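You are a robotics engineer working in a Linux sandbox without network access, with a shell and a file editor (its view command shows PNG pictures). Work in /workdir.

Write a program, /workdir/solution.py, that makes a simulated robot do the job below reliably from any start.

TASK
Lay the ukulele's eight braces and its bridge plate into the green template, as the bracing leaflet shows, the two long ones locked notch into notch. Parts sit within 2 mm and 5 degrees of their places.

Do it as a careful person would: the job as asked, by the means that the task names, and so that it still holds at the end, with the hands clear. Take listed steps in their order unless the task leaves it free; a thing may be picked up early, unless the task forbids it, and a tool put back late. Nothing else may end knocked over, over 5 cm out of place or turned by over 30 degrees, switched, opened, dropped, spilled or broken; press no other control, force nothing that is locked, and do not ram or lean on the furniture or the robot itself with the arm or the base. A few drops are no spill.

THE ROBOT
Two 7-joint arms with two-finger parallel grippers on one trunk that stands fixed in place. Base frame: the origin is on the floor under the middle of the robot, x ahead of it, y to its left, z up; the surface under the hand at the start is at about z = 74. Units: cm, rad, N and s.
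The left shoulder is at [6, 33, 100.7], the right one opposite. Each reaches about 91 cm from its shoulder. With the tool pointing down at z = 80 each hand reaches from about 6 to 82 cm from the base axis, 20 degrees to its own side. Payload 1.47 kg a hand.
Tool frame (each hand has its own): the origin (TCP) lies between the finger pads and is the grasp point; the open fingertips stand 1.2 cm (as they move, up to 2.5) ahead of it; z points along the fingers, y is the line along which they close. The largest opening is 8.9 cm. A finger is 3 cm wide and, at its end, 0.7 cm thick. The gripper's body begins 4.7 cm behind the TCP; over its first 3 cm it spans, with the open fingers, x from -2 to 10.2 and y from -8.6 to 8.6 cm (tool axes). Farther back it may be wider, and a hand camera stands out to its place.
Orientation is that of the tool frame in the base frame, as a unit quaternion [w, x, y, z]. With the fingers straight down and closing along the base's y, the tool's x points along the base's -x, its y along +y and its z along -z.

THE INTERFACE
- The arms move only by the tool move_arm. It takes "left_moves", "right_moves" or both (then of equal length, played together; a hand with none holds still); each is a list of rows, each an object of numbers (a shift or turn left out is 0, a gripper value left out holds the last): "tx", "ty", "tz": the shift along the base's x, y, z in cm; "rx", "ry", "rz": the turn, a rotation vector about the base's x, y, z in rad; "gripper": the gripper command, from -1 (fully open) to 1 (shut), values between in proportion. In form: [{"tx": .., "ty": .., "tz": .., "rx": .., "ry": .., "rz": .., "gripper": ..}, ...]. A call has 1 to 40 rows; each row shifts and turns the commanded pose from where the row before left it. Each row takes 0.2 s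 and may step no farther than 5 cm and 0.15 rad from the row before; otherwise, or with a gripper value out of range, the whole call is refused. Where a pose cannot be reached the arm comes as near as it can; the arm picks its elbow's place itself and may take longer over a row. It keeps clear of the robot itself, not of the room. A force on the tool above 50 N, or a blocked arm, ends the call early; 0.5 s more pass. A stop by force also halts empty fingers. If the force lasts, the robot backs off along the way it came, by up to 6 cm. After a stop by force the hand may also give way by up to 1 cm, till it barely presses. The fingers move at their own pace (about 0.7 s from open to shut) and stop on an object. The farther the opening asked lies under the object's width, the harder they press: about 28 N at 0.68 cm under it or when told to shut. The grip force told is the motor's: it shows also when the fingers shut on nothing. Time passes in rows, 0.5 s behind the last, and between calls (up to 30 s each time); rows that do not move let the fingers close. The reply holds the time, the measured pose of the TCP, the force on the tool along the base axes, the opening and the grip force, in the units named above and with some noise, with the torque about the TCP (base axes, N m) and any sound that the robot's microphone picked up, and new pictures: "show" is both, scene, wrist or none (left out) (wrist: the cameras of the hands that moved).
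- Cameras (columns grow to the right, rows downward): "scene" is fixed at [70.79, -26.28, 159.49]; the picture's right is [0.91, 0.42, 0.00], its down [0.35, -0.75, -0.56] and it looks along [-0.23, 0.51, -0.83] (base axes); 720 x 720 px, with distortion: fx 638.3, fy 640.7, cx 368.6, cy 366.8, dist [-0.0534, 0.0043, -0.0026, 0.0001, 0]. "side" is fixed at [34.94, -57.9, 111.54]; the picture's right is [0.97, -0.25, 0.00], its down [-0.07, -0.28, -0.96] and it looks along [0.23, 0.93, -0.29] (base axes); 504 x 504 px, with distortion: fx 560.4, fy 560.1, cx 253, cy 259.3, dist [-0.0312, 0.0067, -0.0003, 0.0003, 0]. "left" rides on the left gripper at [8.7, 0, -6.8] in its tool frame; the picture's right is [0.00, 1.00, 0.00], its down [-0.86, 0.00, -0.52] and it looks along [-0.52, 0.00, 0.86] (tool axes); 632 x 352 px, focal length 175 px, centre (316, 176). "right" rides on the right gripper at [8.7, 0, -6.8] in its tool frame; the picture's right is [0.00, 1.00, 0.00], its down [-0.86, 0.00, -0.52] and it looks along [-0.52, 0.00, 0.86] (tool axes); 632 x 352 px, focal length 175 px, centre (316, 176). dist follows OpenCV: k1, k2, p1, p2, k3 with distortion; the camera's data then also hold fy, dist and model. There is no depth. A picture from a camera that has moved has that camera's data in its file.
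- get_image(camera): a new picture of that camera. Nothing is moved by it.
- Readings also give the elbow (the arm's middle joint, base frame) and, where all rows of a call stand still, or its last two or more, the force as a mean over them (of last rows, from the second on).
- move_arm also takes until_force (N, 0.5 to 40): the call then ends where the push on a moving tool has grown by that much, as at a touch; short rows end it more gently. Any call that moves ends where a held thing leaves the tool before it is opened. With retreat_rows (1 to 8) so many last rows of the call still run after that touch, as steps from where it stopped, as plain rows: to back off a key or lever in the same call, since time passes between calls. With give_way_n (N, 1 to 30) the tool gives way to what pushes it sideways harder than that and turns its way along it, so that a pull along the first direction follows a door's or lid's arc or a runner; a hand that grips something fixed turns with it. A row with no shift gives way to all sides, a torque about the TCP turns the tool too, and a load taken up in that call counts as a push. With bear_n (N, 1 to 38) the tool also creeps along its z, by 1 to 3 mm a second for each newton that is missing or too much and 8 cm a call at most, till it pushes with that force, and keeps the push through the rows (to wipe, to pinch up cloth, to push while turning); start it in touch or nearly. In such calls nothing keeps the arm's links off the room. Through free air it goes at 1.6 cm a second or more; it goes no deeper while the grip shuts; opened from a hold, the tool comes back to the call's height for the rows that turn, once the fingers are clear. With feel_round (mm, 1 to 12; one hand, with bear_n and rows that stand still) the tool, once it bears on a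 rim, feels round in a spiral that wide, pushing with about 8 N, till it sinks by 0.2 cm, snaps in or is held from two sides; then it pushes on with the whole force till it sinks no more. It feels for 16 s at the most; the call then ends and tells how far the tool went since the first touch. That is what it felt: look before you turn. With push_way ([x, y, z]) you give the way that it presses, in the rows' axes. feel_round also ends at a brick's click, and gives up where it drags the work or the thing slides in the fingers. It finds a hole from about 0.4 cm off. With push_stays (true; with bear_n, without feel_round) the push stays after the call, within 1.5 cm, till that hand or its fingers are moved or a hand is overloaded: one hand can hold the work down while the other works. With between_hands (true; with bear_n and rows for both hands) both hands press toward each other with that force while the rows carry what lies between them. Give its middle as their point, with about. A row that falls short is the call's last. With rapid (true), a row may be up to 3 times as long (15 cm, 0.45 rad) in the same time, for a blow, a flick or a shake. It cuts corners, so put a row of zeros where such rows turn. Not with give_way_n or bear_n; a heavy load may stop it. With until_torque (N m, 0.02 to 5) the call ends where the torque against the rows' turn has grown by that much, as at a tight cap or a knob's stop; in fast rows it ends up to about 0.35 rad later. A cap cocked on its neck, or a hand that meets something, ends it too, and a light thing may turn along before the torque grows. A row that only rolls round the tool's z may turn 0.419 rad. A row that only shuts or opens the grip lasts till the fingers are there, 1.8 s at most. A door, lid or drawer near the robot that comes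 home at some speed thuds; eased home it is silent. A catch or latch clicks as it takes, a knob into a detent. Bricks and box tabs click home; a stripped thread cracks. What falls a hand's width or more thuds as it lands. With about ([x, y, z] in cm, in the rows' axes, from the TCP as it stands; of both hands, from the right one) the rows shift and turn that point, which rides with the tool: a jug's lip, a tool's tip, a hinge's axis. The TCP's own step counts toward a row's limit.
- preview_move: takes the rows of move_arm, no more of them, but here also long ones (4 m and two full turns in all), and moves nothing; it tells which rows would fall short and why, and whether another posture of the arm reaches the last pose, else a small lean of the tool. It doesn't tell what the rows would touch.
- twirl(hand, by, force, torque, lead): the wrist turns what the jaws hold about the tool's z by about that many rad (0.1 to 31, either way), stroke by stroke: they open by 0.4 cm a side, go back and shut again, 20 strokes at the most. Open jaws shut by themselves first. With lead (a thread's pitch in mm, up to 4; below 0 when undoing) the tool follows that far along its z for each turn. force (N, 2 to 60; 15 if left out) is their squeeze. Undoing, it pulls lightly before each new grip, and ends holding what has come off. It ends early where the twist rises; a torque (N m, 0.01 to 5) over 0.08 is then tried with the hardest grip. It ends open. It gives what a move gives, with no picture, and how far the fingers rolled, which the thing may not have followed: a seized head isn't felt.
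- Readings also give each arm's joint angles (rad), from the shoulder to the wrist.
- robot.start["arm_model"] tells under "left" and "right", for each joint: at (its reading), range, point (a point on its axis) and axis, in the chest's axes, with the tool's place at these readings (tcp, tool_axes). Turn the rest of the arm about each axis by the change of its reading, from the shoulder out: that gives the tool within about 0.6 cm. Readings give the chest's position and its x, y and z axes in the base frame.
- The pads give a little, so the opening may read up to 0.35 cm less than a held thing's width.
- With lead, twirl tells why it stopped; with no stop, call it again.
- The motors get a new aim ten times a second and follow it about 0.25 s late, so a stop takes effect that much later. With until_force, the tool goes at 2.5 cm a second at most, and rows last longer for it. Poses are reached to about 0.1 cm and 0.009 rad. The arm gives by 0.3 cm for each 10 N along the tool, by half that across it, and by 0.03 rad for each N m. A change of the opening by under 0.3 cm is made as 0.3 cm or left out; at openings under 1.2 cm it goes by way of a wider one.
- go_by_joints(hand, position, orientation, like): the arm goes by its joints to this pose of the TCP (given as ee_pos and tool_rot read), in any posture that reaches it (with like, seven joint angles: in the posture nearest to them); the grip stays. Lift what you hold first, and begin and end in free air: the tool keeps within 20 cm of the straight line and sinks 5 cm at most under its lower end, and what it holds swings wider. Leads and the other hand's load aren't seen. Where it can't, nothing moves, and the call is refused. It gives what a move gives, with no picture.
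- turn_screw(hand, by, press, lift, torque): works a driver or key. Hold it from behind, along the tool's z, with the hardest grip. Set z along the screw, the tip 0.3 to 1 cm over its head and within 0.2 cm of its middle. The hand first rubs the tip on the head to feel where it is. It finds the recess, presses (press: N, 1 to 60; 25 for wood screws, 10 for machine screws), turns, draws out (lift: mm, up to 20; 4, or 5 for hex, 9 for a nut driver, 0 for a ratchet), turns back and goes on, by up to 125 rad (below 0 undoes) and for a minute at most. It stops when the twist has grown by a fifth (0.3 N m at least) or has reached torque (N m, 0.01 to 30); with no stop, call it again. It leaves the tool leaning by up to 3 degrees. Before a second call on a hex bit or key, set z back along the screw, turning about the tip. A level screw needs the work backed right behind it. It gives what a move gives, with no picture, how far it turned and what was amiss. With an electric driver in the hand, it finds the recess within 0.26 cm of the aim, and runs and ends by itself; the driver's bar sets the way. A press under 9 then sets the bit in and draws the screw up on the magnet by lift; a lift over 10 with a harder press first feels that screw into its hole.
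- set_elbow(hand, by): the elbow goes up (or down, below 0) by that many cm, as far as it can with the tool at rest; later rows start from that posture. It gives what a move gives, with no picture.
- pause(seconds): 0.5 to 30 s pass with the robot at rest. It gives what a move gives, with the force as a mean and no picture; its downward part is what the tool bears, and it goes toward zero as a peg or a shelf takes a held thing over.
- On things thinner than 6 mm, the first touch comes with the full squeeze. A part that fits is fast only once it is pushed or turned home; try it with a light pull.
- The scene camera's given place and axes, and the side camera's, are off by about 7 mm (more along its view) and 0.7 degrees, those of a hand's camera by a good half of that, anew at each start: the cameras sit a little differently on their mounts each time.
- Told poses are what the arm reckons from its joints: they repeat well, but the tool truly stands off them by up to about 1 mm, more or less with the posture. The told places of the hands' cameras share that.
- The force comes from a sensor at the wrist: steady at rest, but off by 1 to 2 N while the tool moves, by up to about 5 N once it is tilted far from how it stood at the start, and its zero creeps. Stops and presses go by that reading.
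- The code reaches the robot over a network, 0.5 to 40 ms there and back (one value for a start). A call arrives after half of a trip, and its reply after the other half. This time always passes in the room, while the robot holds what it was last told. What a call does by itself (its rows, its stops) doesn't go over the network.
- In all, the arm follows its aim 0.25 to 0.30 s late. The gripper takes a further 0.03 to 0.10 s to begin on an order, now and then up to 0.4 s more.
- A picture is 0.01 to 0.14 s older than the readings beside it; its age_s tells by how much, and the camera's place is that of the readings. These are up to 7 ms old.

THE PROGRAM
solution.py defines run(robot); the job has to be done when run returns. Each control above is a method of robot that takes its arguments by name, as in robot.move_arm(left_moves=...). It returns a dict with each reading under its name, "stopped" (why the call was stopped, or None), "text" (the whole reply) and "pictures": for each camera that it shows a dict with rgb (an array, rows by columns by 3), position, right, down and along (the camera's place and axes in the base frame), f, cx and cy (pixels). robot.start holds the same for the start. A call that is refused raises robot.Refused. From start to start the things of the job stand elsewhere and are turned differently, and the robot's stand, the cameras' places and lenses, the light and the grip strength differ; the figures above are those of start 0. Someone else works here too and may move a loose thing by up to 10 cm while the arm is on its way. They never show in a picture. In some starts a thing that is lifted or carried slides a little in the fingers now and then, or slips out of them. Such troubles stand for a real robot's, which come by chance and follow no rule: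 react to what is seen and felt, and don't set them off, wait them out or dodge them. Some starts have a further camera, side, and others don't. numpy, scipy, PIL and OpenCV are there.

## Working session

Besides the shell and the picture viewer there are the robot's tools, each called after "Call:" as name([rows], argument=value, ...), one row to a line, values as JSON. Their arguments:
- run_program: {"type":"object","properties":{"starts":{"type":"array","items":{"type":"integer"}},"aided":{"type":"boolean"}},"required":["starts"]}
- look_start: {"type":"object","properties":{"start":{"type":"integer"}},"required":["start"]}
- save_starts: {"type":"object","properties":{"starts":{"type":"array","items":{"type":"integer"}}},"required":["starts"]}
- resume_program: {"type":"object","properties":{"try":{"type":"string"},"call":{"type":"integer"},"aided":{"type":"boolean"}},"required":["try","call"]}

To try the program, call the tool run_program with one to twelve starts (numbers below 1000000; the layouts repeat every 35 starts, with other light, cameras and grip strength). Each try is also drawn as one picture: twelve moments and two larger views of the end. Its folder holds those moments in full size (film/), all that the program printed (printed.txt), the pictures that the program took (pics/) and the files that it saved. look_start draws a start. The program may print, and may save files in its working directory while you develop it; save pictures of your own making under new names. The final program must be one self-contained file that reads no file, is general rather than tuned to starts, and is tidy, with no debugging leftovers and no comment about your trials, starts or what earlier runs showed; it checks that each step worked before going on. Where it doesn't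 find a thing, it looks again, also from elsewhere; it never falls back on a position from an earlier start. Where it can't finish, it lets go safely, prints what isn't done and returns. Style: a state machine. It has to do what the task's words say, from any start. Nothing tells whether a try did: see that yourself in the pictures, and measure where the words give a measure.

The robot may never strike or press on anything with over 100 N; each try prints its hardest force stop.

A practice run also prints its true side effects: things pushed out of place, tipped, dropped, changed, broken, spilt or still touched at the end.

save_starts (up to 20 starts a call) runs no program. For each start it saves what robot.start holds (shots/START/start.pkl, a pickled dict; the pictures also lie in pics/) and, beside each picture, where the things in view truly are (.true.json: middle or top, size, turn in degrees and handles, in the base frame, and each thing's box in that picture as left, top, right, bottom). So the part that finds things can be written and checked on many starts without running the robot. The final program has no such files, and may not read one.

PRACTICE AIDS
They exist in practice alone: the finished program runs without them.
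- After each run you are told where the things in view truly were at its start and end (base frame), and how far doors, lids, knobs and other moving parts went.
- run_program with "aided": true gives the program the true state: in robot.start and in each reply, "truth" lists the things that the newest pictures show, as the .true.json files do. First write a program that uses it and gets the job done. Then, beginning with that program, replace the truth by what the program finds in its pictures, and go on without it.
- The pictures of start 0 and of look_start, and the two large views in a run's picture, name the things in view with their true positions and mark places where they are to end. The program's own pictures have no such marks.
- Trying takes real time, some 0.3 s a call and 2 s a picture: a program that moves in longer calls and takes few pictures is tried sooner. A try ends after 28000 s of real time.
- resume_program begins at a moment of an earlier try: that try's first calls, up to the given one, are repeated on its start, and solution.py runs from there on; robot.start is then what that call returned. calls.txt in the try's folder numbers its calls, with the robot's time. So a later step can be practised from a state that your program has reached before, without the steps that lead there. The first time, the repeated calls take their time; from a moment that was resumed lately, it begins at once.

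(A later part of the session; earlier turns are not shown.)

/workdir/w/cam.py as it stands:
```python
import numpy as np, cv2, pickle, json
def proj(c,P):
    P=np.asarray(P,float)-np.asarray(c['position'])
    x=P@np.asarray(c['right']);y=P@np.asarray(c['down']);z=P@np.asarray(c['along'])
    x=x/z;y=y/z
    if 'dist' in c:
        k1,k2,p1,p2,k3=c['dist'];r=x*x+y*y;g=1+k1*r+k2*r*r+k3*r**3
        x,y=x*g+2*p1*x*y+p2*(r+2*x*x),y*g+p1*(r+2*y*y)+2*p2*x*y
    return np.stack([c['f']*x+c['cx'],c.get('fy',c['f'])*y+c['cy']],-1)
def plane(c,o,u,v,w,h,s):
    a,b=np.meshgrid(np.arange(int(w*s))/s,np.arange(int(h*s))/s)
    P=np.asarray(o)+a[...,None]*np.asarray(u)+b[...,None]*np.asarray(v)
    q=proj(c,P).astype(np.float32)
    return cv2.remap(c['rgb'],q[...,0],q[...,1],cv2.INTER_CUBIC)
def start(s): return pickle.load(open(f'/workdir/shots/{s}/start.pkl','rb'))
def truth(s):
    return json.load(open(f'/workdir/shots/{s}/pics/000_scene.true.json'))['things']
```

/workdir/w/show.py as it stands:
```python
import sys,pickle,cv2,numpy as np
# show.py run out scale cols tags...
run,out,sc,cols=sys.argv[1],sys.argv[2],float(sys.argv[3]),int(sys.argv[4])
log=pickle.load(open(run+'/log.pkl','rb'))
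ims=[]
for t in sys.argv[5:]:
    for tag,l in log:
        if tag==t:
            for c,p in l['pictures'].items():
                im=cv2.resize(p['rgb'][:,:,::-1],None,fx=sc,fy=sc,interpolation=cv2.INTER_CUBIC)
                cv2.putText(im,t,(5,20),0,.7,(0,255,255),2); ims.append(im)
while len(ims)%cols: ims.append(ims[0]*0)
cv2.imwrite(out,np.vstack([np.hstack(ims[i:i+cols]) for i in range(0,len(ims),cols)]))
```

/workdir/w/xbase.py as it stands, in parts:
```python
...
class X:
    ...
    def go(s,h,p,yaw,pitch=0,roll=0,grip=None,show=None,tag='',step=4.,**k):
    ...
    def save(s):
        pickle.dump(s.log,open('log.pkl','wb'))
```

View /workdir/w/m0.png

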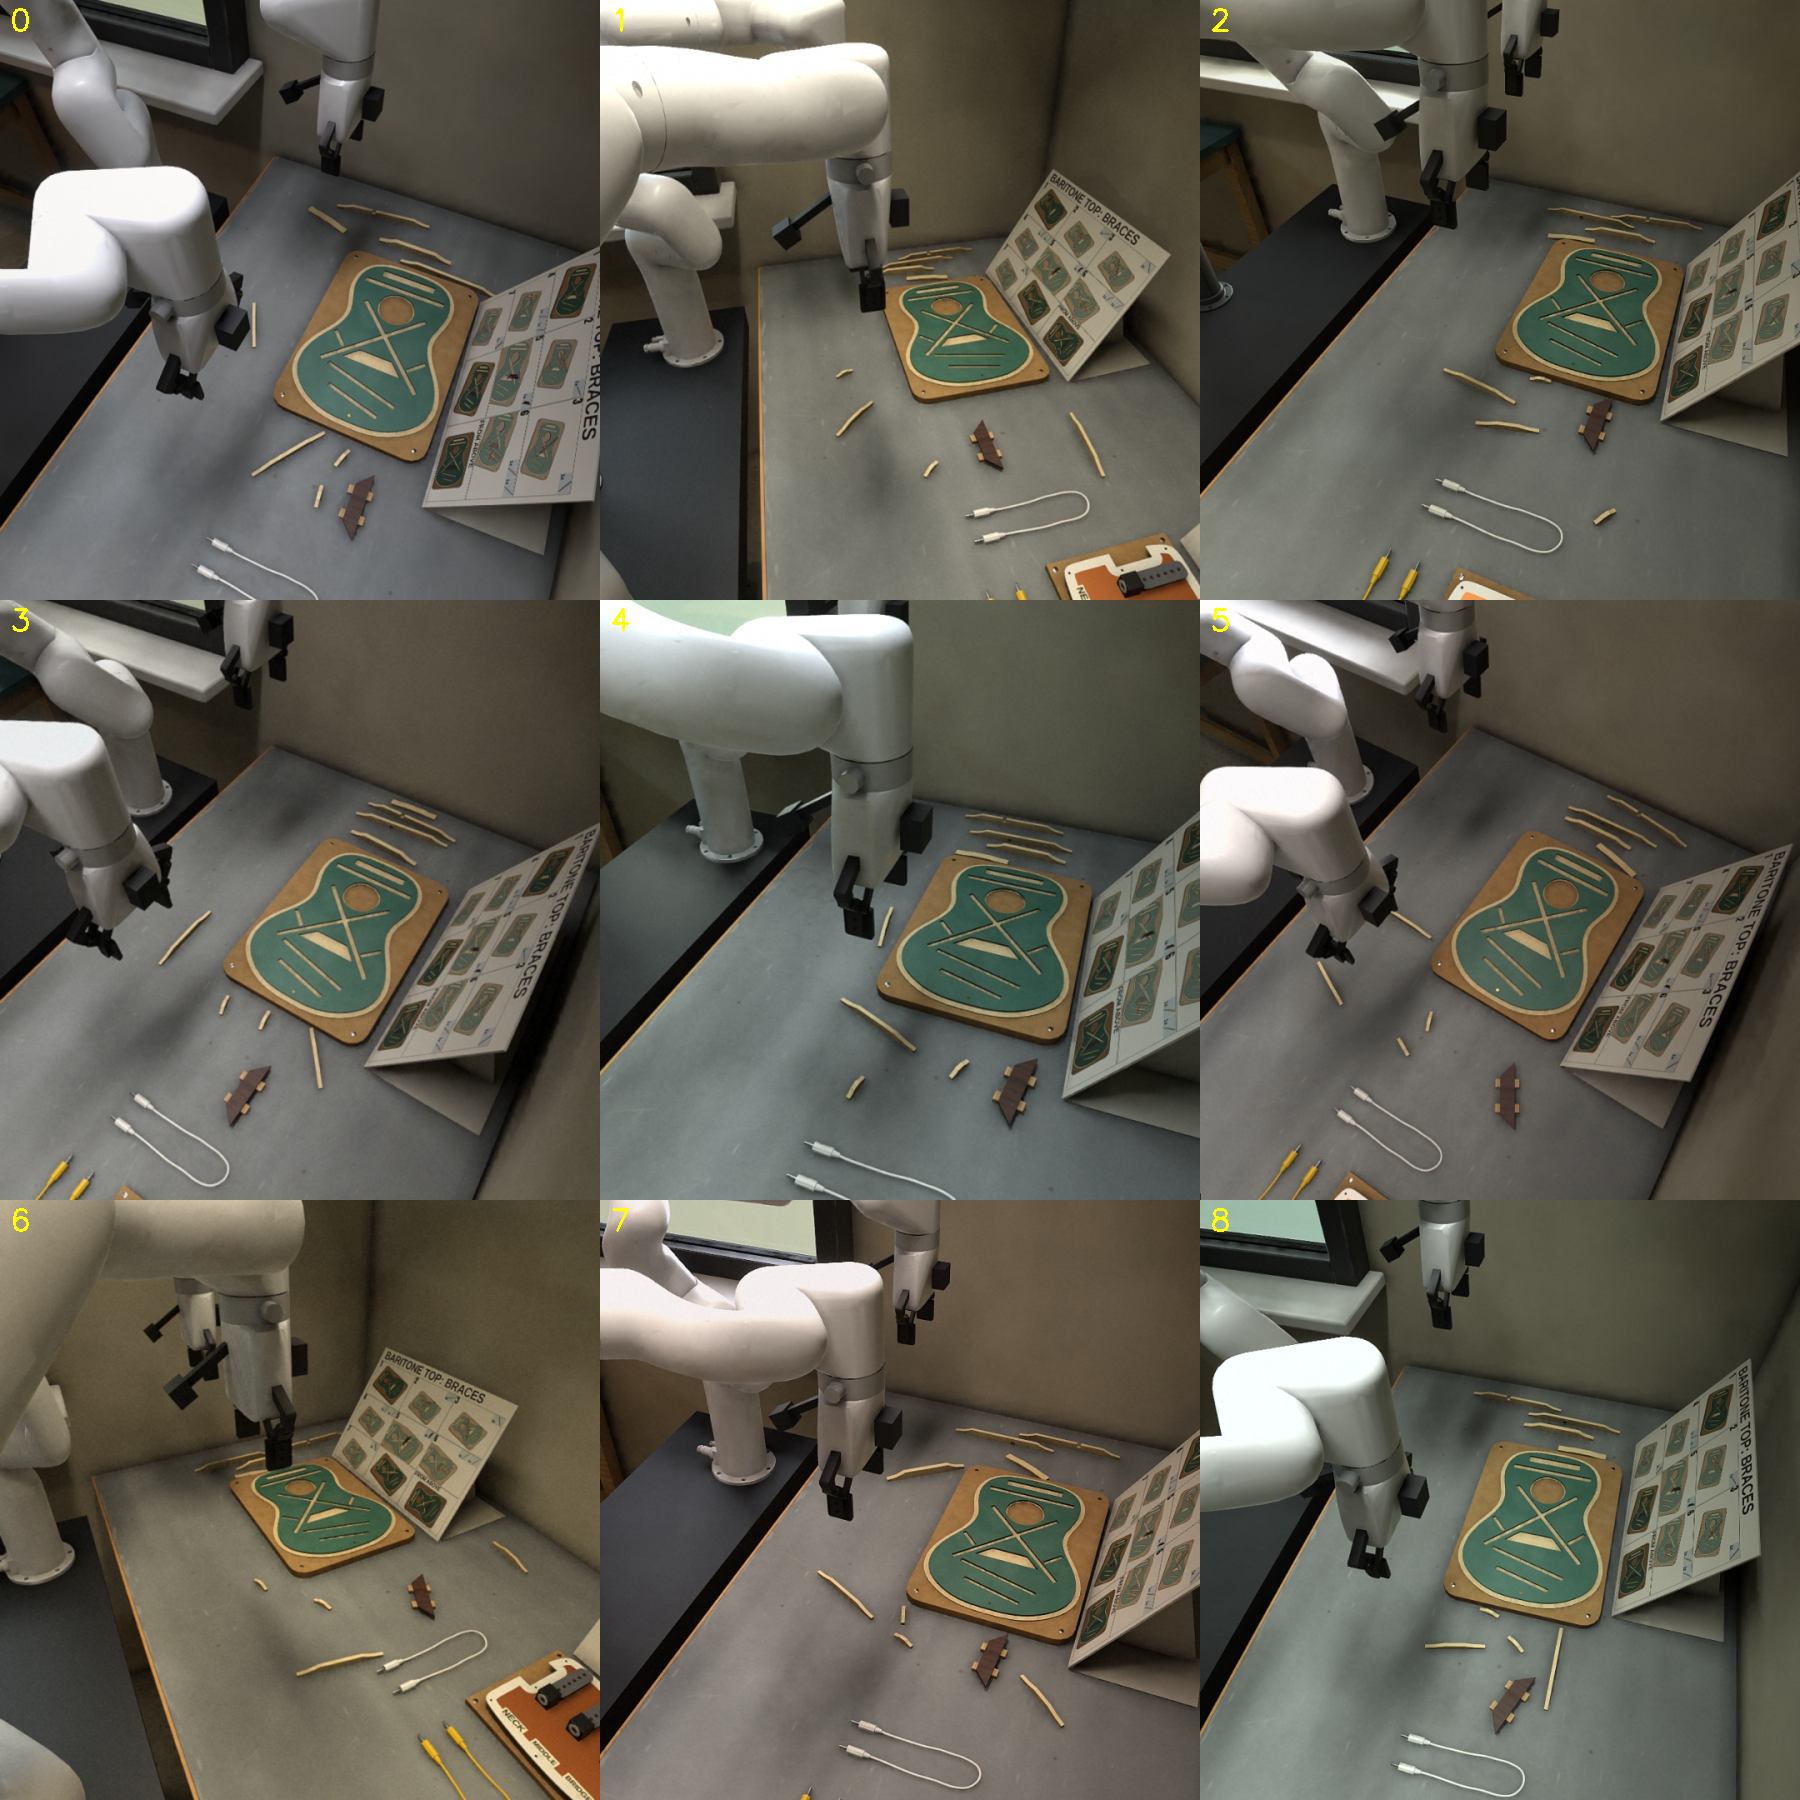

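```bash
cd /workdir; python3 w/show.py runs/005_start0 w/a.png 1.5 2 sv sv2 pre down shut lift show over; cat runs/005_start0/printed.txt | cut -c1-200 | tail -32
```

```text
shut 87.6 [69.02, 45.0, 78.12]  [0.0, 0.0, 0.2] 0.0 [0.15, 0.86, -0.471, 1.408, 0.428, 0.974, -0.476] [31.3, 31.59, 116.18] 
time: 87.6
left_ee_pos: [69.02, 45.0, 78.12]
left_tool_rot: [-0.001, 1.0, -0.028, -0.001]
left_ft_force: [0.0, 0.0, 0.2]
left_mean force: [-0.12, -0.06, 0.41]
left_ft_torque: [0.01, -0.01, 0.0]
left_opening: 0.0
left_grasp_force: 22.3
left_joint angles: [0.15, 0.86, -0.471, 1.408, 0.428, 0.974, -0.476]
left_elbow: [31.3, 31.59, 116.18]
right_ee_pos: [44.96, -25.08, 95.02]
right_tool_rot: [-0.003, 0.708, 0.706, 0.001]
right_ft_force: [0.3, 0.1, 0.3]
right_mean force: [0.28, 0.14, 0.28]
right_ft_torque: [-0.02, 0.04, 0.0]
right_opening: 8.88
right_grasp_force: 0.0
right_joint angles: [0.869, -0.272, -0.63, 2.318, -0.176, 1.054, -1.222]
right_elbow: [5.91, -37.91, 130.11]
left joints allow a turn about the tool's z of: [3.142, -3.84]
chest position: [-0.01, -0.0, 100.69]
chest axes: [[1.0, 0.0, 0.0], [0.0, 1.0, 0.0], [0.0, 0.0, 1.0]]
lift 88.8 [69.04, 44.95, 83.01] [ 0.04 -0.05  0.01] [-0.006 -0.004 -0.004] [0.1, 0.0, 0.4] 0.0 [0.154, 0.785, -0.487, 1.391, 0.396, 1.061, -0.461] [30.1, 31.8, 118.1] 
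show 91.8 [41.94, 11.95, 85.98] [-0.06 -0.05 -0.02] [0.008 0.    0.008] [0.1, 0.1, 0.3] 0.0 [0.894, -0.014, -0.361, 2.391, -0.016, 0.768, 0.55] [10.3, 30.72, 130.11] 
seeleft 97.9 [42.01, 4.9, 79.91] [ 0.01 -0.1  -0.09] [ 0.001  0.    -0.001] [0.5, 0.5, 0.5] 8.88 [0.988, 0.34, -0.269, 2.241, 1.382, 0.531, 1.098] [15.19, -21.59, 126.6] 
a 101.2 [45.01, -24.91, 95.04] [0.01 0.09 0.04] [-0.001 -0.001 -0.   ] [0.2, 0.3, 0.2] 8.88 [0.792, -0.257, -0.552, 2.318, -0.157, 1.049, 1.906] [5.78, -37.21, 130.19] 
over 103.2 [60.61, 24.22, 80.94] [ 0.11  0.02 -0.06] [-0.006 -0.002 -0.006] [0.1, 0.3, 0.3] 0.0 [0.632, 0.536, -0.527, 1.876, 0.365, 0.822, 0.695] [22.79, 23.99, 123.59] 
a 105.9 [69.02, 44.85, 83.09] [ 0.02 -0.15  0.09] [ 0.002 -0.004  0.002] [-0.1, -0.2, 0.3] 0.0 [0.094, 0.759, -0.393, 1.401, 0.311, 1.038, -0.407] [29.8, 32.8, 118.6] 
down2 108.8 [68.97, 44.95, 77.95] [-0.03 -0.05  1.15] [-0.004  0.006  0.002] [-0.3, -0.1, 0.9] 0.0 [0.073, 0.84, -0.361, 1.41, 0.332, 0.956, -0.421] [31.19, 32.99, 116.61] stopped in row 2 (le
open 109.8 [69.01, 45.04, 78.11]  [-0.1, 0.9, 2.9] 2.21 [0.073, 0.838, -0.363, 1.412, 0.332, 0.956, -0.421] [31.09, 33.0, 116.7] 
a 111.5 [68.89, 45.08, 84.77] [-0.11  0.08 -0.23] [-0.    -0.002 -0.006] [0.1, -0.1, 0.4] 2.21 [0.08, 0.733, -0.38, 1.388, 0.288, 1.073, -0.407] [29.3, 33.1, 119.2] 
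```

View /workdir/w/a.png

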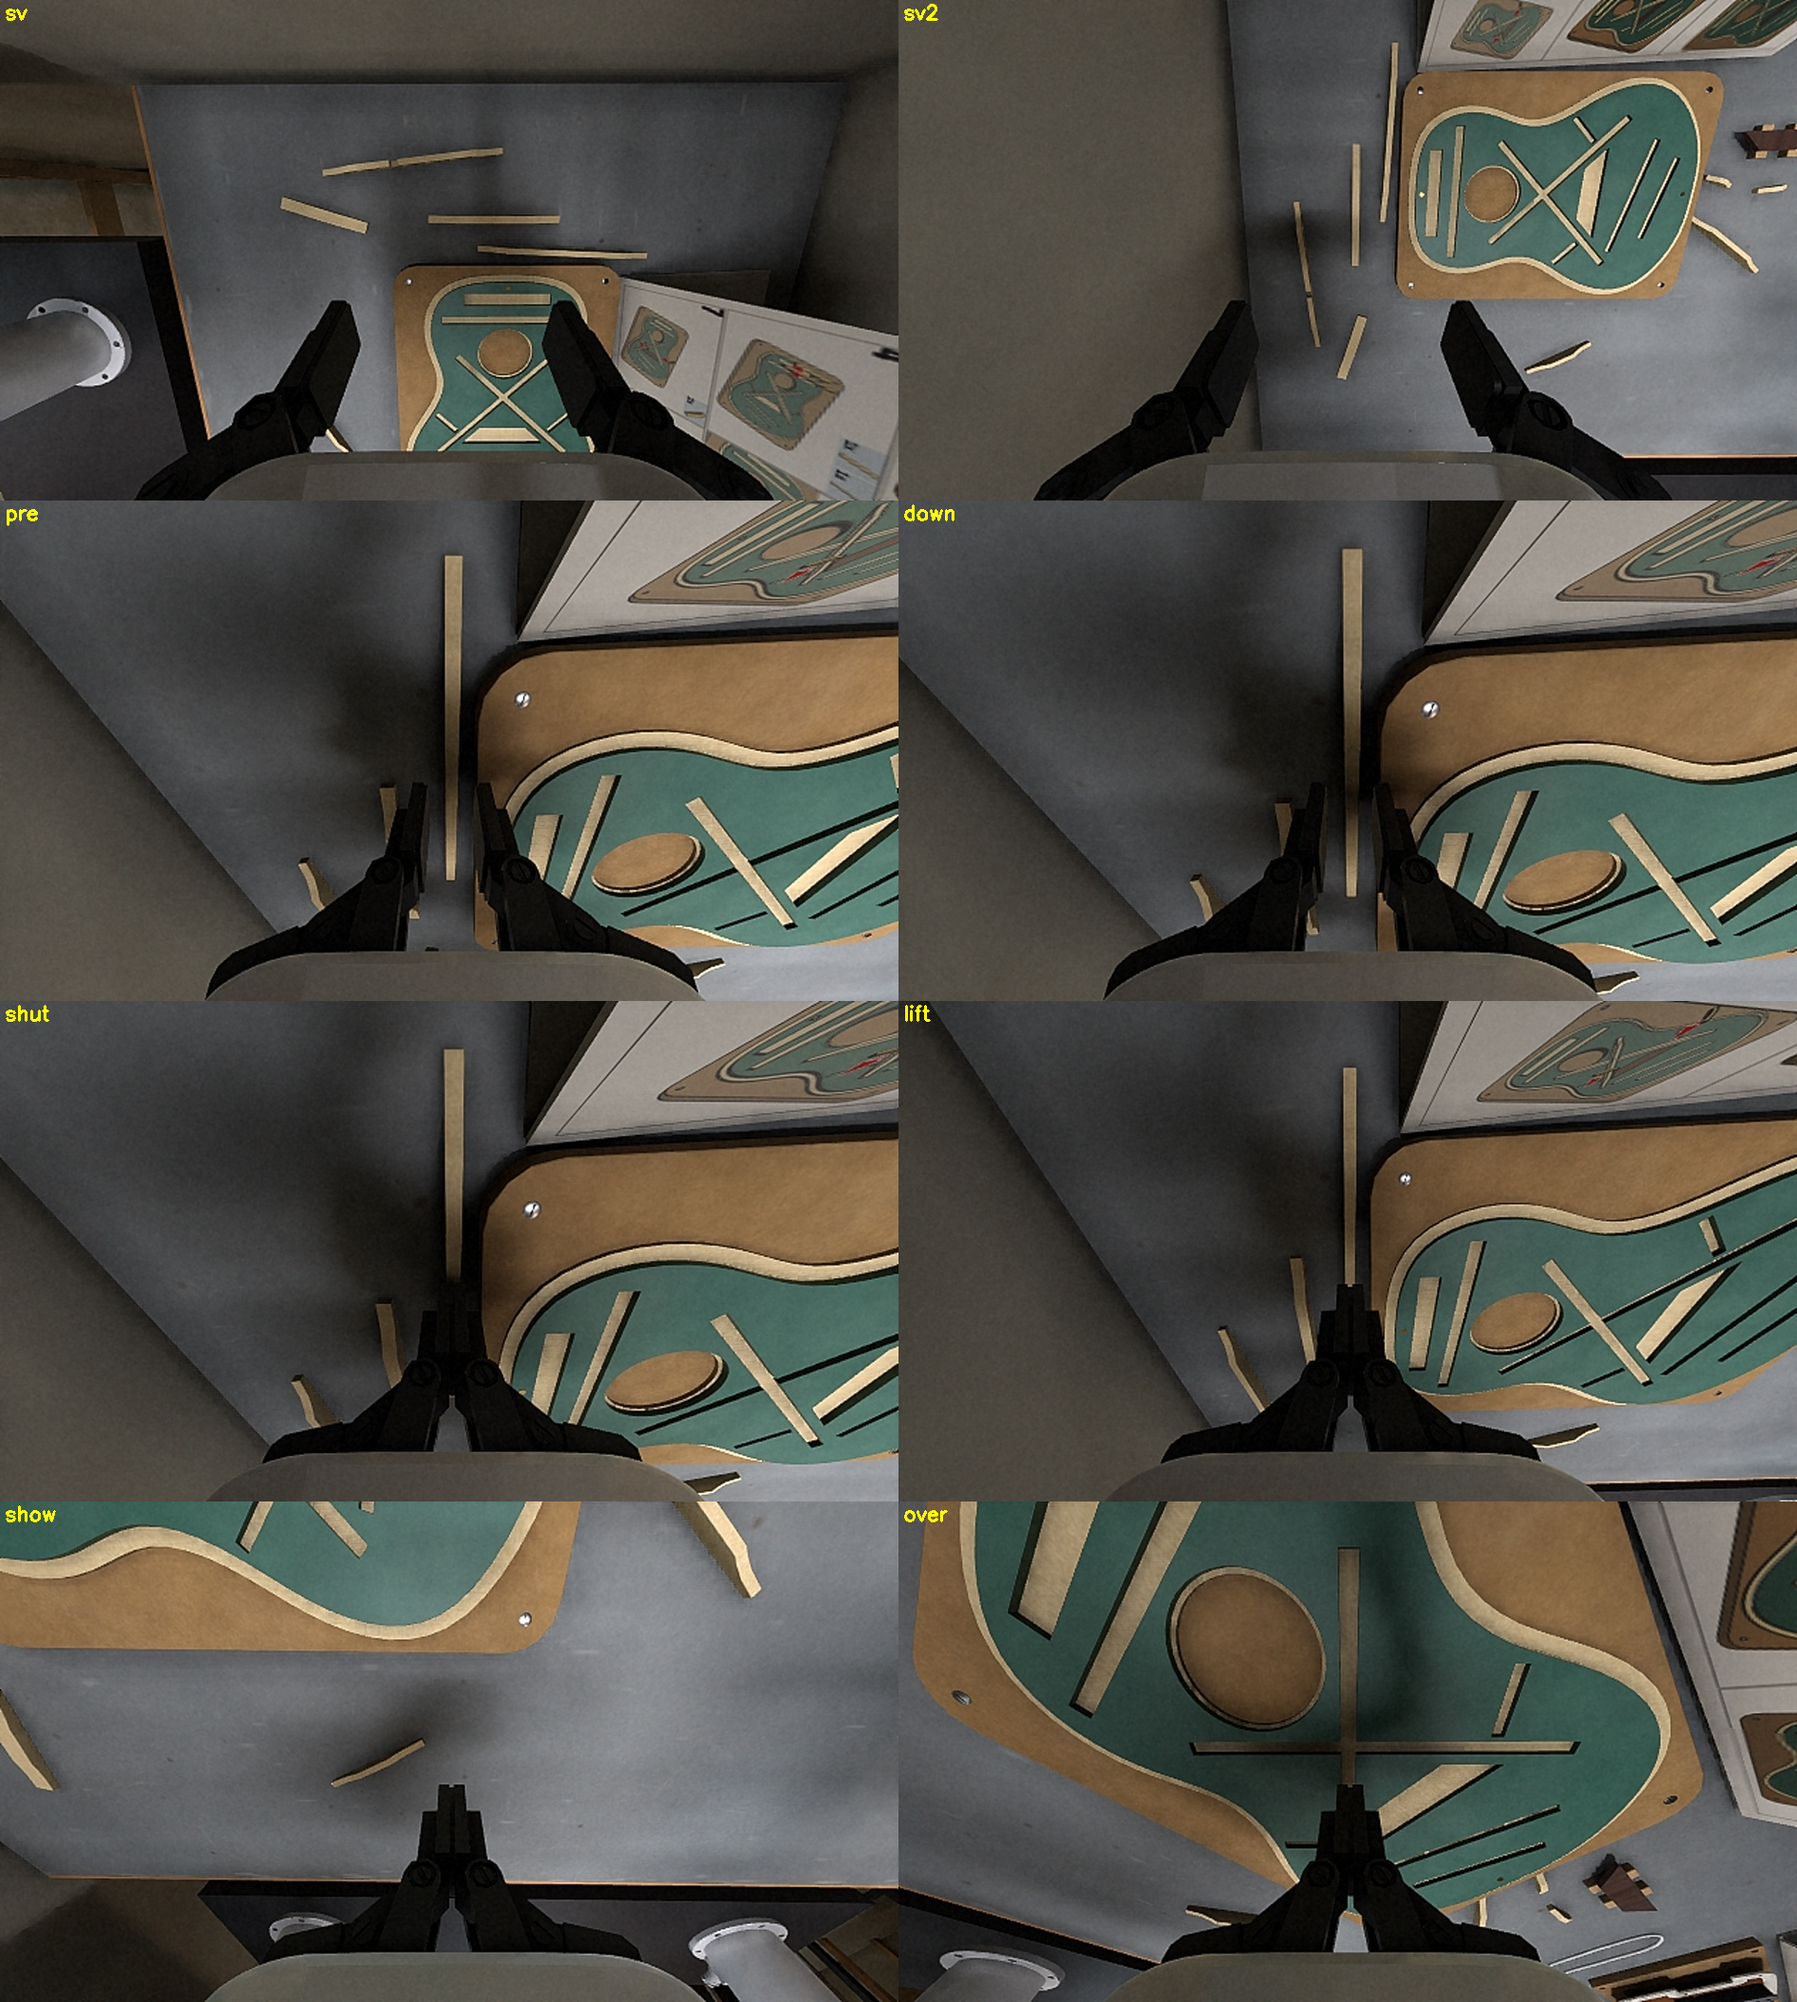

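```bash
cd /workdir; python3 - <<'E'
import sys; sys.path.insert(0,'w')
from cam import *
import json
for s in range(35):
    th={}
    for c in start(s)['pictures']:
        for t in json.load(open(f'shots/{s}/pics/000_{c}.true.json'))['things']:
            if 'centre' in t and any(w in t['name'] for w in ['cross','transv','neck brace']): th[t['name']]=t
    print(s,' | '.join(f"{k[:2]} {t['centre'][0]:.0f},{t['centre'][1]:.1f},{t['yaw']:.0f}" for k,t in sorted(th.items(),key=lambda kv:kv[1]['centre'][1])))
E
cat w/xbase.py > solution.py; cat >> solution.py <<'E'
def run(robot):
    x=X(robot)
    try:
        L='left'
        x.go('right',[45,-25,95],-90,tag='park')
        x.go(L,[52,50,95],-90,pitch=20,show='wrist',tag='sv')
        x.go(L,[55,52,84],-180,grip=.55,show='both',tag='p0')
        x.go(L,[55,64,84],-180,step=.3,until_force=3,show='both',tag='p1')
        x.go(L,[55,52,84],-180,tag='b')
        x.go(L,[55,52,84],-180,roll=30,tag='b',show='both')
        x.go(L,[55,52,84],-180,roll=0,tag='b')
        x.go(L,[55,52,84],-270,pitch=0,tag='b')
        x.go(L,[55,64,84],-270,step=.3,until_force=3,show='both',tag='p2')
        x.go(L,[55,52,84],-270,tag='b')
    finally:
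        x.save()
E
```

```text
0 up 69,45.0,-3 | tr 60,49.0,0 | ne 40,49.5,-17 | lo 51,55.6,7
1 ne 62,47.5,-9 | tr 57,51.8,-3 | up 60,55.1,3 | lo 67,58.4,2
2 ne 51,45.6,11 | tr 60,50.7,3 | up 52,55.0,0 | lo 67,59.0,8
3 tr 59,47.2,-5 | up 60,53.9,3 | lo 61,57.2,-2 | ne 60,61.0,1
4 ne 54,45.9,0 | tr 62,50.0,-2 | up 60,54.1,0 | lo 58,60.1,0
5 ne 68,46.4,-17 | tr 61,50.6,0 | up 63,53.9,1 | lo 69,59.4,-10
6 ne 56,45.4,-11 | tr 61,49.9,1 | up 54,53.6,0 | lo 77,54.0,4
7 tr 40,43.8,37 | ne 59,52.6,-27 | up 52,59.6,180 | lo 65,62.6,179
8 ne 67,45.4,-1 | tr 61,50.5,-1 | up 64,53.9,-2 | lo 50,57.5,-2
9 ne 60,46.2,-10 | tr 58,50.5,-4 | up 60,54.1,-4 | lo 71,61.2,-176
10 ne 57,46.5,-5 | tr 60,50.7,-1 | up 63,54.8,5 | lo 60,59.1,-6
11 tr 54,55.1,3 | up 62,59.2,-4 | lo 67,62.8,0 | ne 61,65.9,-174
12 ne 56,46.4,8 | tr 60,50.4,-2 | up 64,54.9,-7 | lo 64,59.5,3
13 ne 63,50.1,-2 | tr 61,55.1,2 | up 67,60.2,11 | lo 60,66.3,179
14 ne 67,46.2,165 | tr 58,50.6,-2 | up 65,54.6,4 | lo 59,59.0,-2
15 ne 68,45.5,13 | tr 58,50.5,-4 | up 60,54.1,3 | lo 66,58.8,11
16 ne 73,47.1,-145 | tr 57,49.1,-2 | up 60,54.7,-2 | lo 55,60.5,-3
17 ne 40,41.2,179 | tr 61,51.4,0 | up 53,54.5,3 | lo 59,61.3,2
18 ne 41,41.2,-46 | tr 71,49.6,-5 | up 62,53.8,2 | lo 67,59.1,-2
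19 tr 61,46.9,-10 | up 63,53.6,7 | lo 50,57.7,-177 | ne 76,60.5,168
20 ne 55,45.4,-12 | tr 58,51.3,0 | up 60,54.3,-3 | lo 59,58.2,-4
21 ne 54,50.3,-4 | tr 60,55.2,1 | up 56,59.5,-2 | lo 61,65.0,-10
22 ne 60,49.7,-165 | tr 77,50.7,1 | up 60,54.2,1 | lo 50,58.2,-175
23 ne 52,46.4,2 | tr 57,49.9,1 | up 61,55.4,-2 | lo 60,60.9,-2
24 ne 67,46.0,4 | tr 67,50.4,1 | up 57,53.7,3 | lo 47,59.3,-6
25 ne 53,46.0,-179 | tr 57,49.5,-179 | lo 63,52.2,1 | up 56,55.3,3
26 ne 41,41.3,-26 | tr 66,48.3,6 | up 61,54.9,-10 | lo 60,60.3,5
27 ne 48,52.5,-30 | tr 65,55.4,-7 | up 57,60.1,-1 | lo 58,64.8,11
28 ne 66,49.1,14 | tr 50,52.4,169 | lo 62,58.0,0 | up 68,60.9,2
29 ne 66,47.3,-12 | tr 65,51.5,3 | up 61,55.5,1 | lo 60,60.0,-175
30 ne 68,50.4,-14 | tr 56,57.5,-3 | up 73,60.3,0 | lo 61,64.7,-10
31 ne 42,31.3,-72 | tr 54,45.9,17 | up 59,54.0,-2 | lo 65,60.4,-1
32 ne 47,22.4,-88 | tr 51,52.4,-23 | up 65,59.7,2 | lo 61,63.7,8
33 ne 65,52.2,144 | tr 49,55.4,0 | up 60,59.5,5 | lo 55,64.6,-1
34 ne 60,46.4,8 | tr 60,50.3,-178 | up 56,54.2,-2 | lo 48,58.1,-179
```

Call:
run_program(starts=[9], aided=true)

```text
start 9: the program ran to its end; ended at 34 s after 15 calls; force stops 0; side effects: pressed on window with the arm or base; picture: runs/007_start9/film.png
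truly, at the start (base frame, cm): lower cross brace middle [70.9, 61.2, 74.7], turned -176.0 degrees; upper cross brace middle [60.5, 54.1, 74.7], turned -4.0 degrees; transverse bar middle [58.1, 50.5, 74.8], turned -4.0 degrees; neck brace middle [59.8, 46.2, 74.4], turned -10.0 degrees; long tone bar middle [40.2, 0.4, 74.6], turned 94.0 degrees; short tone bar middle [64.6, -4.4, 74.6], turned -87.0 degrees; finger brace middle [55.5, -9.8, 74.5], turned 42.0 degrees; finger brace middle [74.9, -2.1, 74.5], turned 169.0 degrees; bridge plate middle [80.9, -2.8, 75.0], turned -13.0 degrees; white plug middle [52.0, -18.4, 74.5], turned 90.0 degrees; white plug middle [52.0, -22.6, 74.5], turned 90.0 degrees; white lead middle [62.0, -20.4, 74.2]; yellow plug middle [48.9, -31.9, 74.5], turned 0.0 degrees; yellow plug middle [53.1, -31.9, 74.5], turned 0.0 degrees; yellow lead middle [51.1, -41.0, 74.2]; plate rest middle [80.9, -2.8, 74.4], turned -103.0 degrees
truly, at the end (base frame, cm): lower cross brace middle [70.9, 61.2, 74.7], turned -176.0 degrees; upper cross brace middle [60.5, 54.1, 74.7], turned -4.0 degrees; transverse bar middle [58.1, 50.5, 74.8], turned -4.0 degrees; neck brace middle [59.8, 46.2, 74.4], turned -10.0 degrees; long tone bar middle [40.2, 0.4, 74.6], turned 94.0 degrees; short tone bar middle [64.6, -4.4, 74.6], turned -87.0 degrees; finger brace middle [55.5, -9.8, 74.5], turned 42.0 degrees; finger brace middle [74.9, -2.1, 74.5], turned 169.0 degrees; bridge plate middle [80.9, -2.8, 75.0], turned -13.0 degrees; white plug middle [52.0, -22.6, 74.5], turned 90.0 degrees; yellow plug middle [48.9, -31.9, 74.5], turned 0.0 degrees; white plug middle [52.0, -18.4, 74.5], turned 90.0 degrees; yellow plug middle [53.1, -31.9, 74.5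], turned 0.0 degrees; yellow lead middle [51.1, -41.0, 74.2]; white lead middle [62.0, -20.4, 74.2]; bracing leaflet middle [85.9, 25.9, 87.3], turned -89.0 degrees
park 3.0 [44.94, -25.02, 94.99] [-0.06 -0.02 -0.01] [ 0.006  0.    -0.001] [0.1, 0.0, 0.1] 8.88 [0.255, -0.222, -0.054, 2.327, -0.007, 1.035, -1.361] [4.8, -33.6, 130.42] 
sv 4.5 [44.88, 35.62, 101.53] [ -7.12 -14.38   6.53] [-0.235 -0.202  1.33 ] [0.3, 0.6, -0.1] 8.88 [1.108, -0.496, -0.963, 2.133, -0.422, 1.391, -3.058] [4.81, 45.1, 127.92] stopped in row 4 (le
p0 6.4 [44.78, 34.57, 101.32] [-10.22 -17.43  17.32] [ 0.093 -0.053  2.895] [-0.1, 0.3, -0.1] 2.0 [1.138, -0.494, -0.96, 2.138, -0.433, 1.395, -3.037] [5.21, 45.0, 127.9] stopped in row 2 (le
p1 12.5 [45.06, 32.2, 100.14] [ -9.94 -31.8   16.14] [ 0.108 -0.113  2.779] [-0.1, 0.0, -0.4] 2.0 [1.276, -0.501, -1.012, 2.149, -0.496, 1.396, -3.039] [6.9, 45.41, 127.7] stopped in row 4 (le
b 14.5 [45.16, 31.37, 99.96] [ -9.84 -20.63  15.96] [ 0.11  -0.129  2.752] [0.0, 0.5, 0.0] 2.0 [1.318, -0.501, -1.026, 2.147, -0.508, 1.398, -3.033] [7.41, 45.41, 127.7] stopped in row 2 (le
b 17.0 [45.51, 30.62, 99.83] [ -9.49 -21.38  15.83] [-0.04  -0.852  2.578] [0.1, 0.2, 0.0] 2.0 [1.389, -0.503, -1.061, 2.133, -0.536, 1.412, -3.03] [8.39, 45.48, 127.59] stopped in row 2 (le
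b 19.6 [45.84, 30.37, 99.68] [ -9.16 -21.63  15.68] [ 0.124 -0.209  2.66 ] [-0.1, 0.6, 0.1] 2.0 [1.461, -0.51, -1.096, 2.121, -0.585, 1.436, -3.037] [9.3, 45.6, 127.4] stopped in row 2 (le
b 21.3 [45.96, 29.37, 99.69] [ -9.04 -22.63  15.69] [ 0.063  0.213 -2.068] [-0.1, 0.1, -0.1] 2.0 [1.504, -0.513, -1.108, 2.115, -0.597, 1.442, -3.035] [9.88, 45.6, 127.41] stopped in row 2 (le
p2 30.8 [47.93, 35.49, 96.88] [ -7.07 -28.51  12.88] [ 0.059  0.193 -1.668] [0.0, 0.4, -0.2] 2.0 [1.484, -0.483, -1.276, 2.108, -0.611, 1.361, -2.787] [9.91, 45.69, 127.4] 
b 33.9 [52.01, 44.24, 90.43] [-2.99 -7.76  6.43] [ 0.055  0.093 -0.774] [0.0, 0.7, -0.3] 2.0 [1.765, -0.349, -1.871, 2.061, -0.483, 1.084, -2.206] [13.09, 43.31, 127.71] stopped in row 9 (le
```

View /workdir/runs/007_start9/film.png

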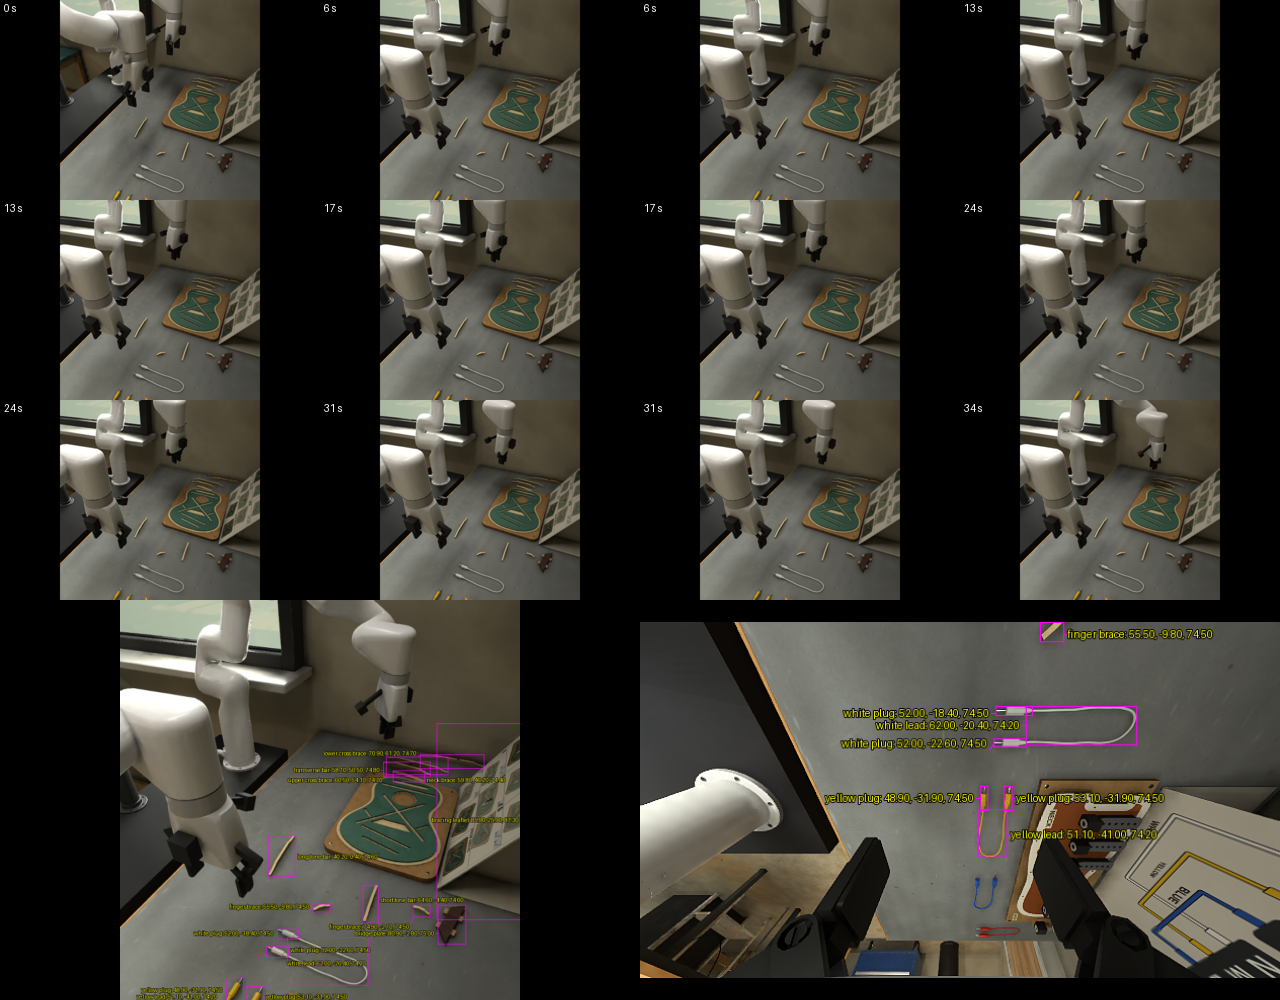

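```bash
cd /workdir; python3 - <<'E'
import sys; sys.path.insert(0,'w')
from cam import *
import pickle
for s in range(35):
    d=start(s)
    print(s,d['left_ee_pos'],d['left_joint angles'],d['left_elbow'],'|',d['right_ee_pos'],d['right_joint angles'],d['right_elbow'])
print(start(9)['arm_model']['left'])
l=pickle.load(open('runs/007_start9/log.pkl','rb'))
print(l[1][1]['stopped'])
E
```

```text
0 [45.88, 40.51, 102.3] [-0.635, -0.265, 0.401, 2.133, 0.108, 1.257, 2.861] [4.81, 29.49, 130.19] | [46.18, -2.36, 102.15] [0.504, 0.094, 0.155, 1.772, -0.016, 1.279, -2.477] [12.6, -28.39, 129.4]
1 [40.74, 42.59, 109.14] [-1.005, -0.489, 0.557, 2.065, 0.251, 1.501, 2.621] [3.11, 23.21, 128.7] | [39.03, -2.53, 108.12] [0.668, -0.099, 0.07, 1.824, 0.007, 1.419, -2.405] [7.6, -31.29, 130.4]
2 [39.86, 41.9, 109.12] [-1.192, -0.599, 0.668, 2.084, 0.358, 1.552, 2.52] [4.19, 19.6, 127.18] | [46.23, 1.97, 108.16] [0.592, 0.199, 0.143, 1.471, -0.03, 1.475, -2.407] [14.61, -26.29, 128.38]
3 [37.82, 37.7, 108.67] [-1.091, -0.717, 0.63, 2.164, 0.398, 1.59, 2.562] [1.3, 17.3, 125.6] | [46.09, -3.86, 98.65] [0.356, 0.079, 0.281, 1.895, -0.024, 1.173, -2.496] [12.4, -29.09, 129.52]
4 [37.28, 34.25, 109.13] [-1.028, -0.768, 0.632, 2.168, 0.422, 1.63, 2.625] [-0.3, 16.61, 124.69] | [52.65, -1.04, 98.8] [0.194, 0.347, 0.49, 1.576, -0.168, 1.26, -2.433] [19.61, -27.83, 126.7]
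5 [37.46, 35.39, 108.09] [-0.913, -0.7, 0.569, 2.203, 0.353, 1.557, 2.674] [-1.29, 19.01, 125.92] | [46.28, -0.94, 99.6] [0.44, 0.136, 0.248, 1.798, -0.035, 1.213, -2.443] [13.6, -28.01, 128.99]
6 [46.05, 44.59, 103.06] [-1.126, -0.295, 0.745, 2.073, 0.208, 1.293, 2.683] [7.12, 27.11, 129.89] | [38.87, -4.93, 109.08] [0.623, -0.155, 0.077, 1.854, 0.012, 1.445, -2.445] [6.28, -32.29, 130.51]
7 [36.08, 48.89, 102.76] [-1.075, -0.543, 0.471, 2.309, 0.246, 1.332, 2.419] [2.79, 22.1, 128.19] | [46.3, -0.74, 106.55] [0.456, 0.131, 0.241, 1.604, -0.035, 1.408, -2.442] [13.41, -28.0, 129.1]
8 [41.6, 40.77, 108.31] [-1.04, -0.506, 0.625, 2.079, 0.291, 1.487, 2.642] [3.29, 22.41, 128.4] | [46.28, -1.03, 101.61] [0.445, 0.127, 0.243, 1.751, -0.031, 1.267, -2.447] [13.42, -28.11, 129.09]
9 [43.58, 32.47, 102.56] [0.827, -0.463, -0.675, 2.21, -0.291, 1.316, -2.859] [2.01, 42.09, 128.8] | [45.78, -6.67, 99.7] [0.517, 0.005, 0.068, 1.948, 0.0, 1.189, -2.559] [10.49, -29.99, 129.99]
10 [42.38, 32.51, 102.14] [-1.007, -0.614, 0.808, 2.244, 0.438, 1.368, 2.749] [1.8, 19.2, 126.7] | [46.34, -0.73, 103.2] [0.501, 0.131, 0.188, 1.698, -0.026, 1.314, -2.449] [13.42, -27.82, 129.1]
11 [45.84, 43.32, 103.03] [-1.072, -0.312, 0.719, 2.093, 0.211, 1.293, 2.705] [6.5, 26.81, 129.81] | [46.2, 2.52, 108.51] [0.604, 0.213, 0.141, 1.442, -0.03, 1.491, -2.398] [14.91, -26.0, 128.2]
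12 [50.09, 43.43, 103.38] [-1.435, -0.213, 1.105, 1.943, 0.197, 1.302, 2.749] [10.1, 28.51, 129.81] | [38.51, -7.19, 107.21] [0.714, -0.218, -0.038, 1.97, -0.009, 1.389, -2.464] [5.2, -33.9, 130.39]
13 [37.66, 39.59, 106.19] [-0.674, -0.571, 0.351, 2.251, 0.187, 1.436, 2.742] [-2.0, 24.3, 128.0] | [39.03, -3.19, 107.42] [0.658, -0.117, 0.07, 1.862, 0.009, 1.396, -2.416] [7.21, -31.59, 130.39]
14 [44.42, 46.41, 105.62] [-0.89, -0.279, 0.483, 2.039, 0.131, 1.356, 2.69] [5.61, 28.69, 130.09] | [45.92, -5.6, 101.48] [0.51, 0.023, 0.091, 1.878, -0.002, 1.243, -2.539] [10.89, -29.7, 129.9]
15 [38.48, 33.29, 109.16] [0.85, -0.667, -0.583, 2.149, -0.349, 1.573, -2.772] [-1.51, 45.88, 126.39] | [46.23, -2.49, 104.5] [0.452, 0.087, 0.208, 1.714, -0.019, 1.34, -2.477] [12.41, -28.72, 129.39]
16 [44.21, 46.42, 104.28] [-1.018, -0.309, 0.59, 2.08, 0.175, 1.325, 2.649] [6.0, 27.4, 129.9] | [46.19, 1.63, 100.66] [0.506, 0.188, 0.225, 1.7, -0.042, 1.258, -2.402] [14.6, -26.9, 128.48]
17 [41.3, 34.73, 107.74] [-0.876, -0.552, 0.618, 2.122, 0.311, 1.489, 2.78] [0.8, 21.98, 127.9] | [46.22, 2.14, 106.74] [0.572, 0.197, 0.166, 1.513, -0.033, 1.435, -2.402] [14.6, -26.4, 128.41]
18 [40.16, 36.94, 108.43] [-0.935, -0.583, 0.593, 2.128, 0.316, 1.518, 2.7] [0.9, 21.19, 127.5] | [45.24, -9.71, 100.15] [0.531, -0.065, 0.005, 2.012, 0.0, 1.194, -2.606] [8.89, -31.29, 130.31]
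19 [42.53, 41.3, 104.71] [-1.061, -0.48, 0.674, 2.155, 0.298, 1.381, 2.639] [4.0, 22.81, 128.61] | [46.3, 0.64, 99.01] [0.497, 0.173, 0.215, 1.766, -0.04, 1.206, -2.417] [14.3, -27.19, 128.7]
20 [37.6, 37.89, 107.62] [-1.094, -0.735, 0.635, 2.203, 0.407, 1.566, 2.546] [1.18, 16.89, 125.32] | [52.19, -4.22, 102.66] [0.103, 0.257, 0.527, 1.587, -0.133, 1.333, -2.494] [17.51, -29.22, 127.88]
21 [43.31, 41.2, 102.73] [-0.504, -0.337, 0.25, 2.196, 0.086, 1.274, 2.848] [2.31, 29.49, 130.0] | [39.02, -3.0, 105.69] [0.674, -0.115, 0.059, 1.909, 0.007, 1.346, -2.412] [7.29, -31.61, 130.4]
22 [44.05, 46.54, 99.17] [-1.232, -0.347, 0.798, 2.208, 0.265, 1.194, 2.576] [7.41, 25.6, 129.5] | [39.0, -4.04, 106.92] [0.651, -0.136, 0.063, 1.895, 0.009, 1.382, -2.428] [6.79, -32.0, 130.4]
23 [44.93, 42.74, 102.61] [-0.67, -0.283, 0.377, 2.14, 0.108, 1.267, 2.803] [4.51, 29.27, 130.2] | [46.21, -2.27, 105.54] [0.501, 0.093, 0.161, 1.677, -0.016, 1.372, -2.477] [12.51, -28.5, 129.41]
24 [39.72, 35.91, 103.81] [-0.925, -0.632, 0.639, 2.274, 0.365, 1.41, 2.697] [0.1, 20.02, 126.8] | [49.77, -2.59, 106.49] [0.248, 0.202, 0.412, 1.529, -0.08, 1.426, -2.48] [15.81, -28.42, 128.4]
25 [42.81, 31.92, 101.24] [-1.0, -0.595, 0.831, 2.255, 0.44, 1.339, 2.77] [2.01, 19.5, 126.91] | [46.06, -4.66, 99.6] [0.475, 0.052, 0.143, 1.897, -0.007, 1.192, -2.52] [11.61, -29.3, 129.69]
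26 [37.32, 27.28, 107.95] [0.918, -0.653, -0.513, 2.204, -0.304, 1.527, -2.632] [-0.6, 45.8, 126.71] | [45.94, -5.48, 98.99] [0.473, 0.037, 0.131, 1.932, -0.005, 1.173, -2.534] [11.3, -29.52, 129.78]
27 [36.97, 37.39, 107.44] [-0.979, -0.716, 0.571, 2.229, 0.361, 1.546, 2.604] [-0.5, 18.2, 125.69] | [46.09, 3.7, 101.37] [0.618, 0.229, 0.14, 1.625, -0.031, 1.292, -2.379] [15.1, -25.59, 128.11]
28 [44.26, 39.59, 102.2] [-1.136, -0.468, 0.808, 2.178, 0.344, 1.314, 2.665] [5.19, 22.41, 128.51] | [38.97, -4.25, 108.0] [0.651, -0.138, 0.059, 1.868, 0.009, 1.414, -2.431] [6.7, -32.12, 130.41]
29 [37.87, 40.57, 106.99] [-1.012, -0.641, 0.559, 2.211, 0.325, 1.497, 2.571] [1.02, 19.69, 126.92] | [38.97, -3.93, 107.77] [0.648, -0.134, 0.07, 1.871, 0.009, 1.405, -2.428] [6.81, -31.89, 130.39]
30 [44.46, 46.16, 99.64] [-0.445, -0.23, 0.106, 2.197, 0.026, 1.175, 2.789] [4.81, 31.78, 130.4] | [46.2, 2.26, 100.64] [0.562, 0.201, 0.175, 1.682, -0.037, 1.262, -2.396] [14.69, -26.4, 128.39]
31 [40.12, 42.08, 107.62] [-0.614, -0.443, 0.276, 2.136, 0.122, 1.436, 2.77] [0.31, 27.21, 129.3] | [46.16, 2.99, 102.01] [0.639, 0.211, 0.103, 1.628, -0.023, 1.304, -2.396] [14.71, -25.89, 128.3]
32 [43.56, 42.94, 101.41] [-0.675, -0.323, 0.368, 2.21, 0.122, 1.236, 2.773] [3.61, 28.61, 130.0] | [38.94, -3.72, 106.86] [0.651, -0.133, 0.07, 1.894, 0.009, 1.381, -2.424] [6.79, -31.91, 130.39]
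33 [42.19, 48.27, 101.88] [-1.306, -0.422, 0.771, 2.176, 0.304, 1.288, 2.473] [7.3, 23.79, 129.01] | [46.21, 2.34, 105.46] [0.599, 0.197, 0.138, 1.548, -0.028, 1.398, -2.402] [14.6, -26.31, 128.41]
34 [36.17, 28.83, 109.09] [0.888, -0.7, -0.496, 2.197, -0.311, 1.581, -2.649] [-1.7, 46.5, 126.1] | [38.87, -4.72, 108.29] [0.632, -0.154, 0.072, 1.874, 0.01, 1.421, -2.442] [6.41, -32.31, 130.49]
{'at': [0.82711, -0.46234, -0.67597, 2.20889, -0.29199, 1.31563, -2.85885], 'range': [[-3.05433, 3.05433], [-2.02458, 2.05949], [-3.05433, 3.05433], [-0.05236, 3.15905], [-3.05433, 3.05433], [-1.65806, 3.10669], [-3.05433, 3.05433]], 'point': [[6.0, 33.0, 0.0], [6.0, 33.0, 0.0], [-2.85, 42.62, 26.22], [2.05, 42.14, 28.05], [36.31, 34.59, 26.54], [36.31, 34.59, 26.54], [43.6, 32.48, 16.83]], 'axis': [[0.0, 0.0, -1.0], [0.736, 0.677, 0.0], [0.3019, -0.3283, -0.895], [0.1951, 0.9403, -0.279], [-0.9294, 0.2682, 0.2537], [0.2771, 0.9608, -0.0005], [0.0013, 0.0002, 1.0]], 'slides': [False, False, False, False, False, False, False], 'tcp': [43.58, 32.48, 1.85], 'tool_axes': [[-1.0, -0.0019, 0.0013], [-0.0019, 1.0, -0.0002], [-0.0013, -0.0002, -1.0]]}
stopped in row 4 (left hand): the arm was blocked (forearm on something outside); the commanded pose is now the measured one
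```

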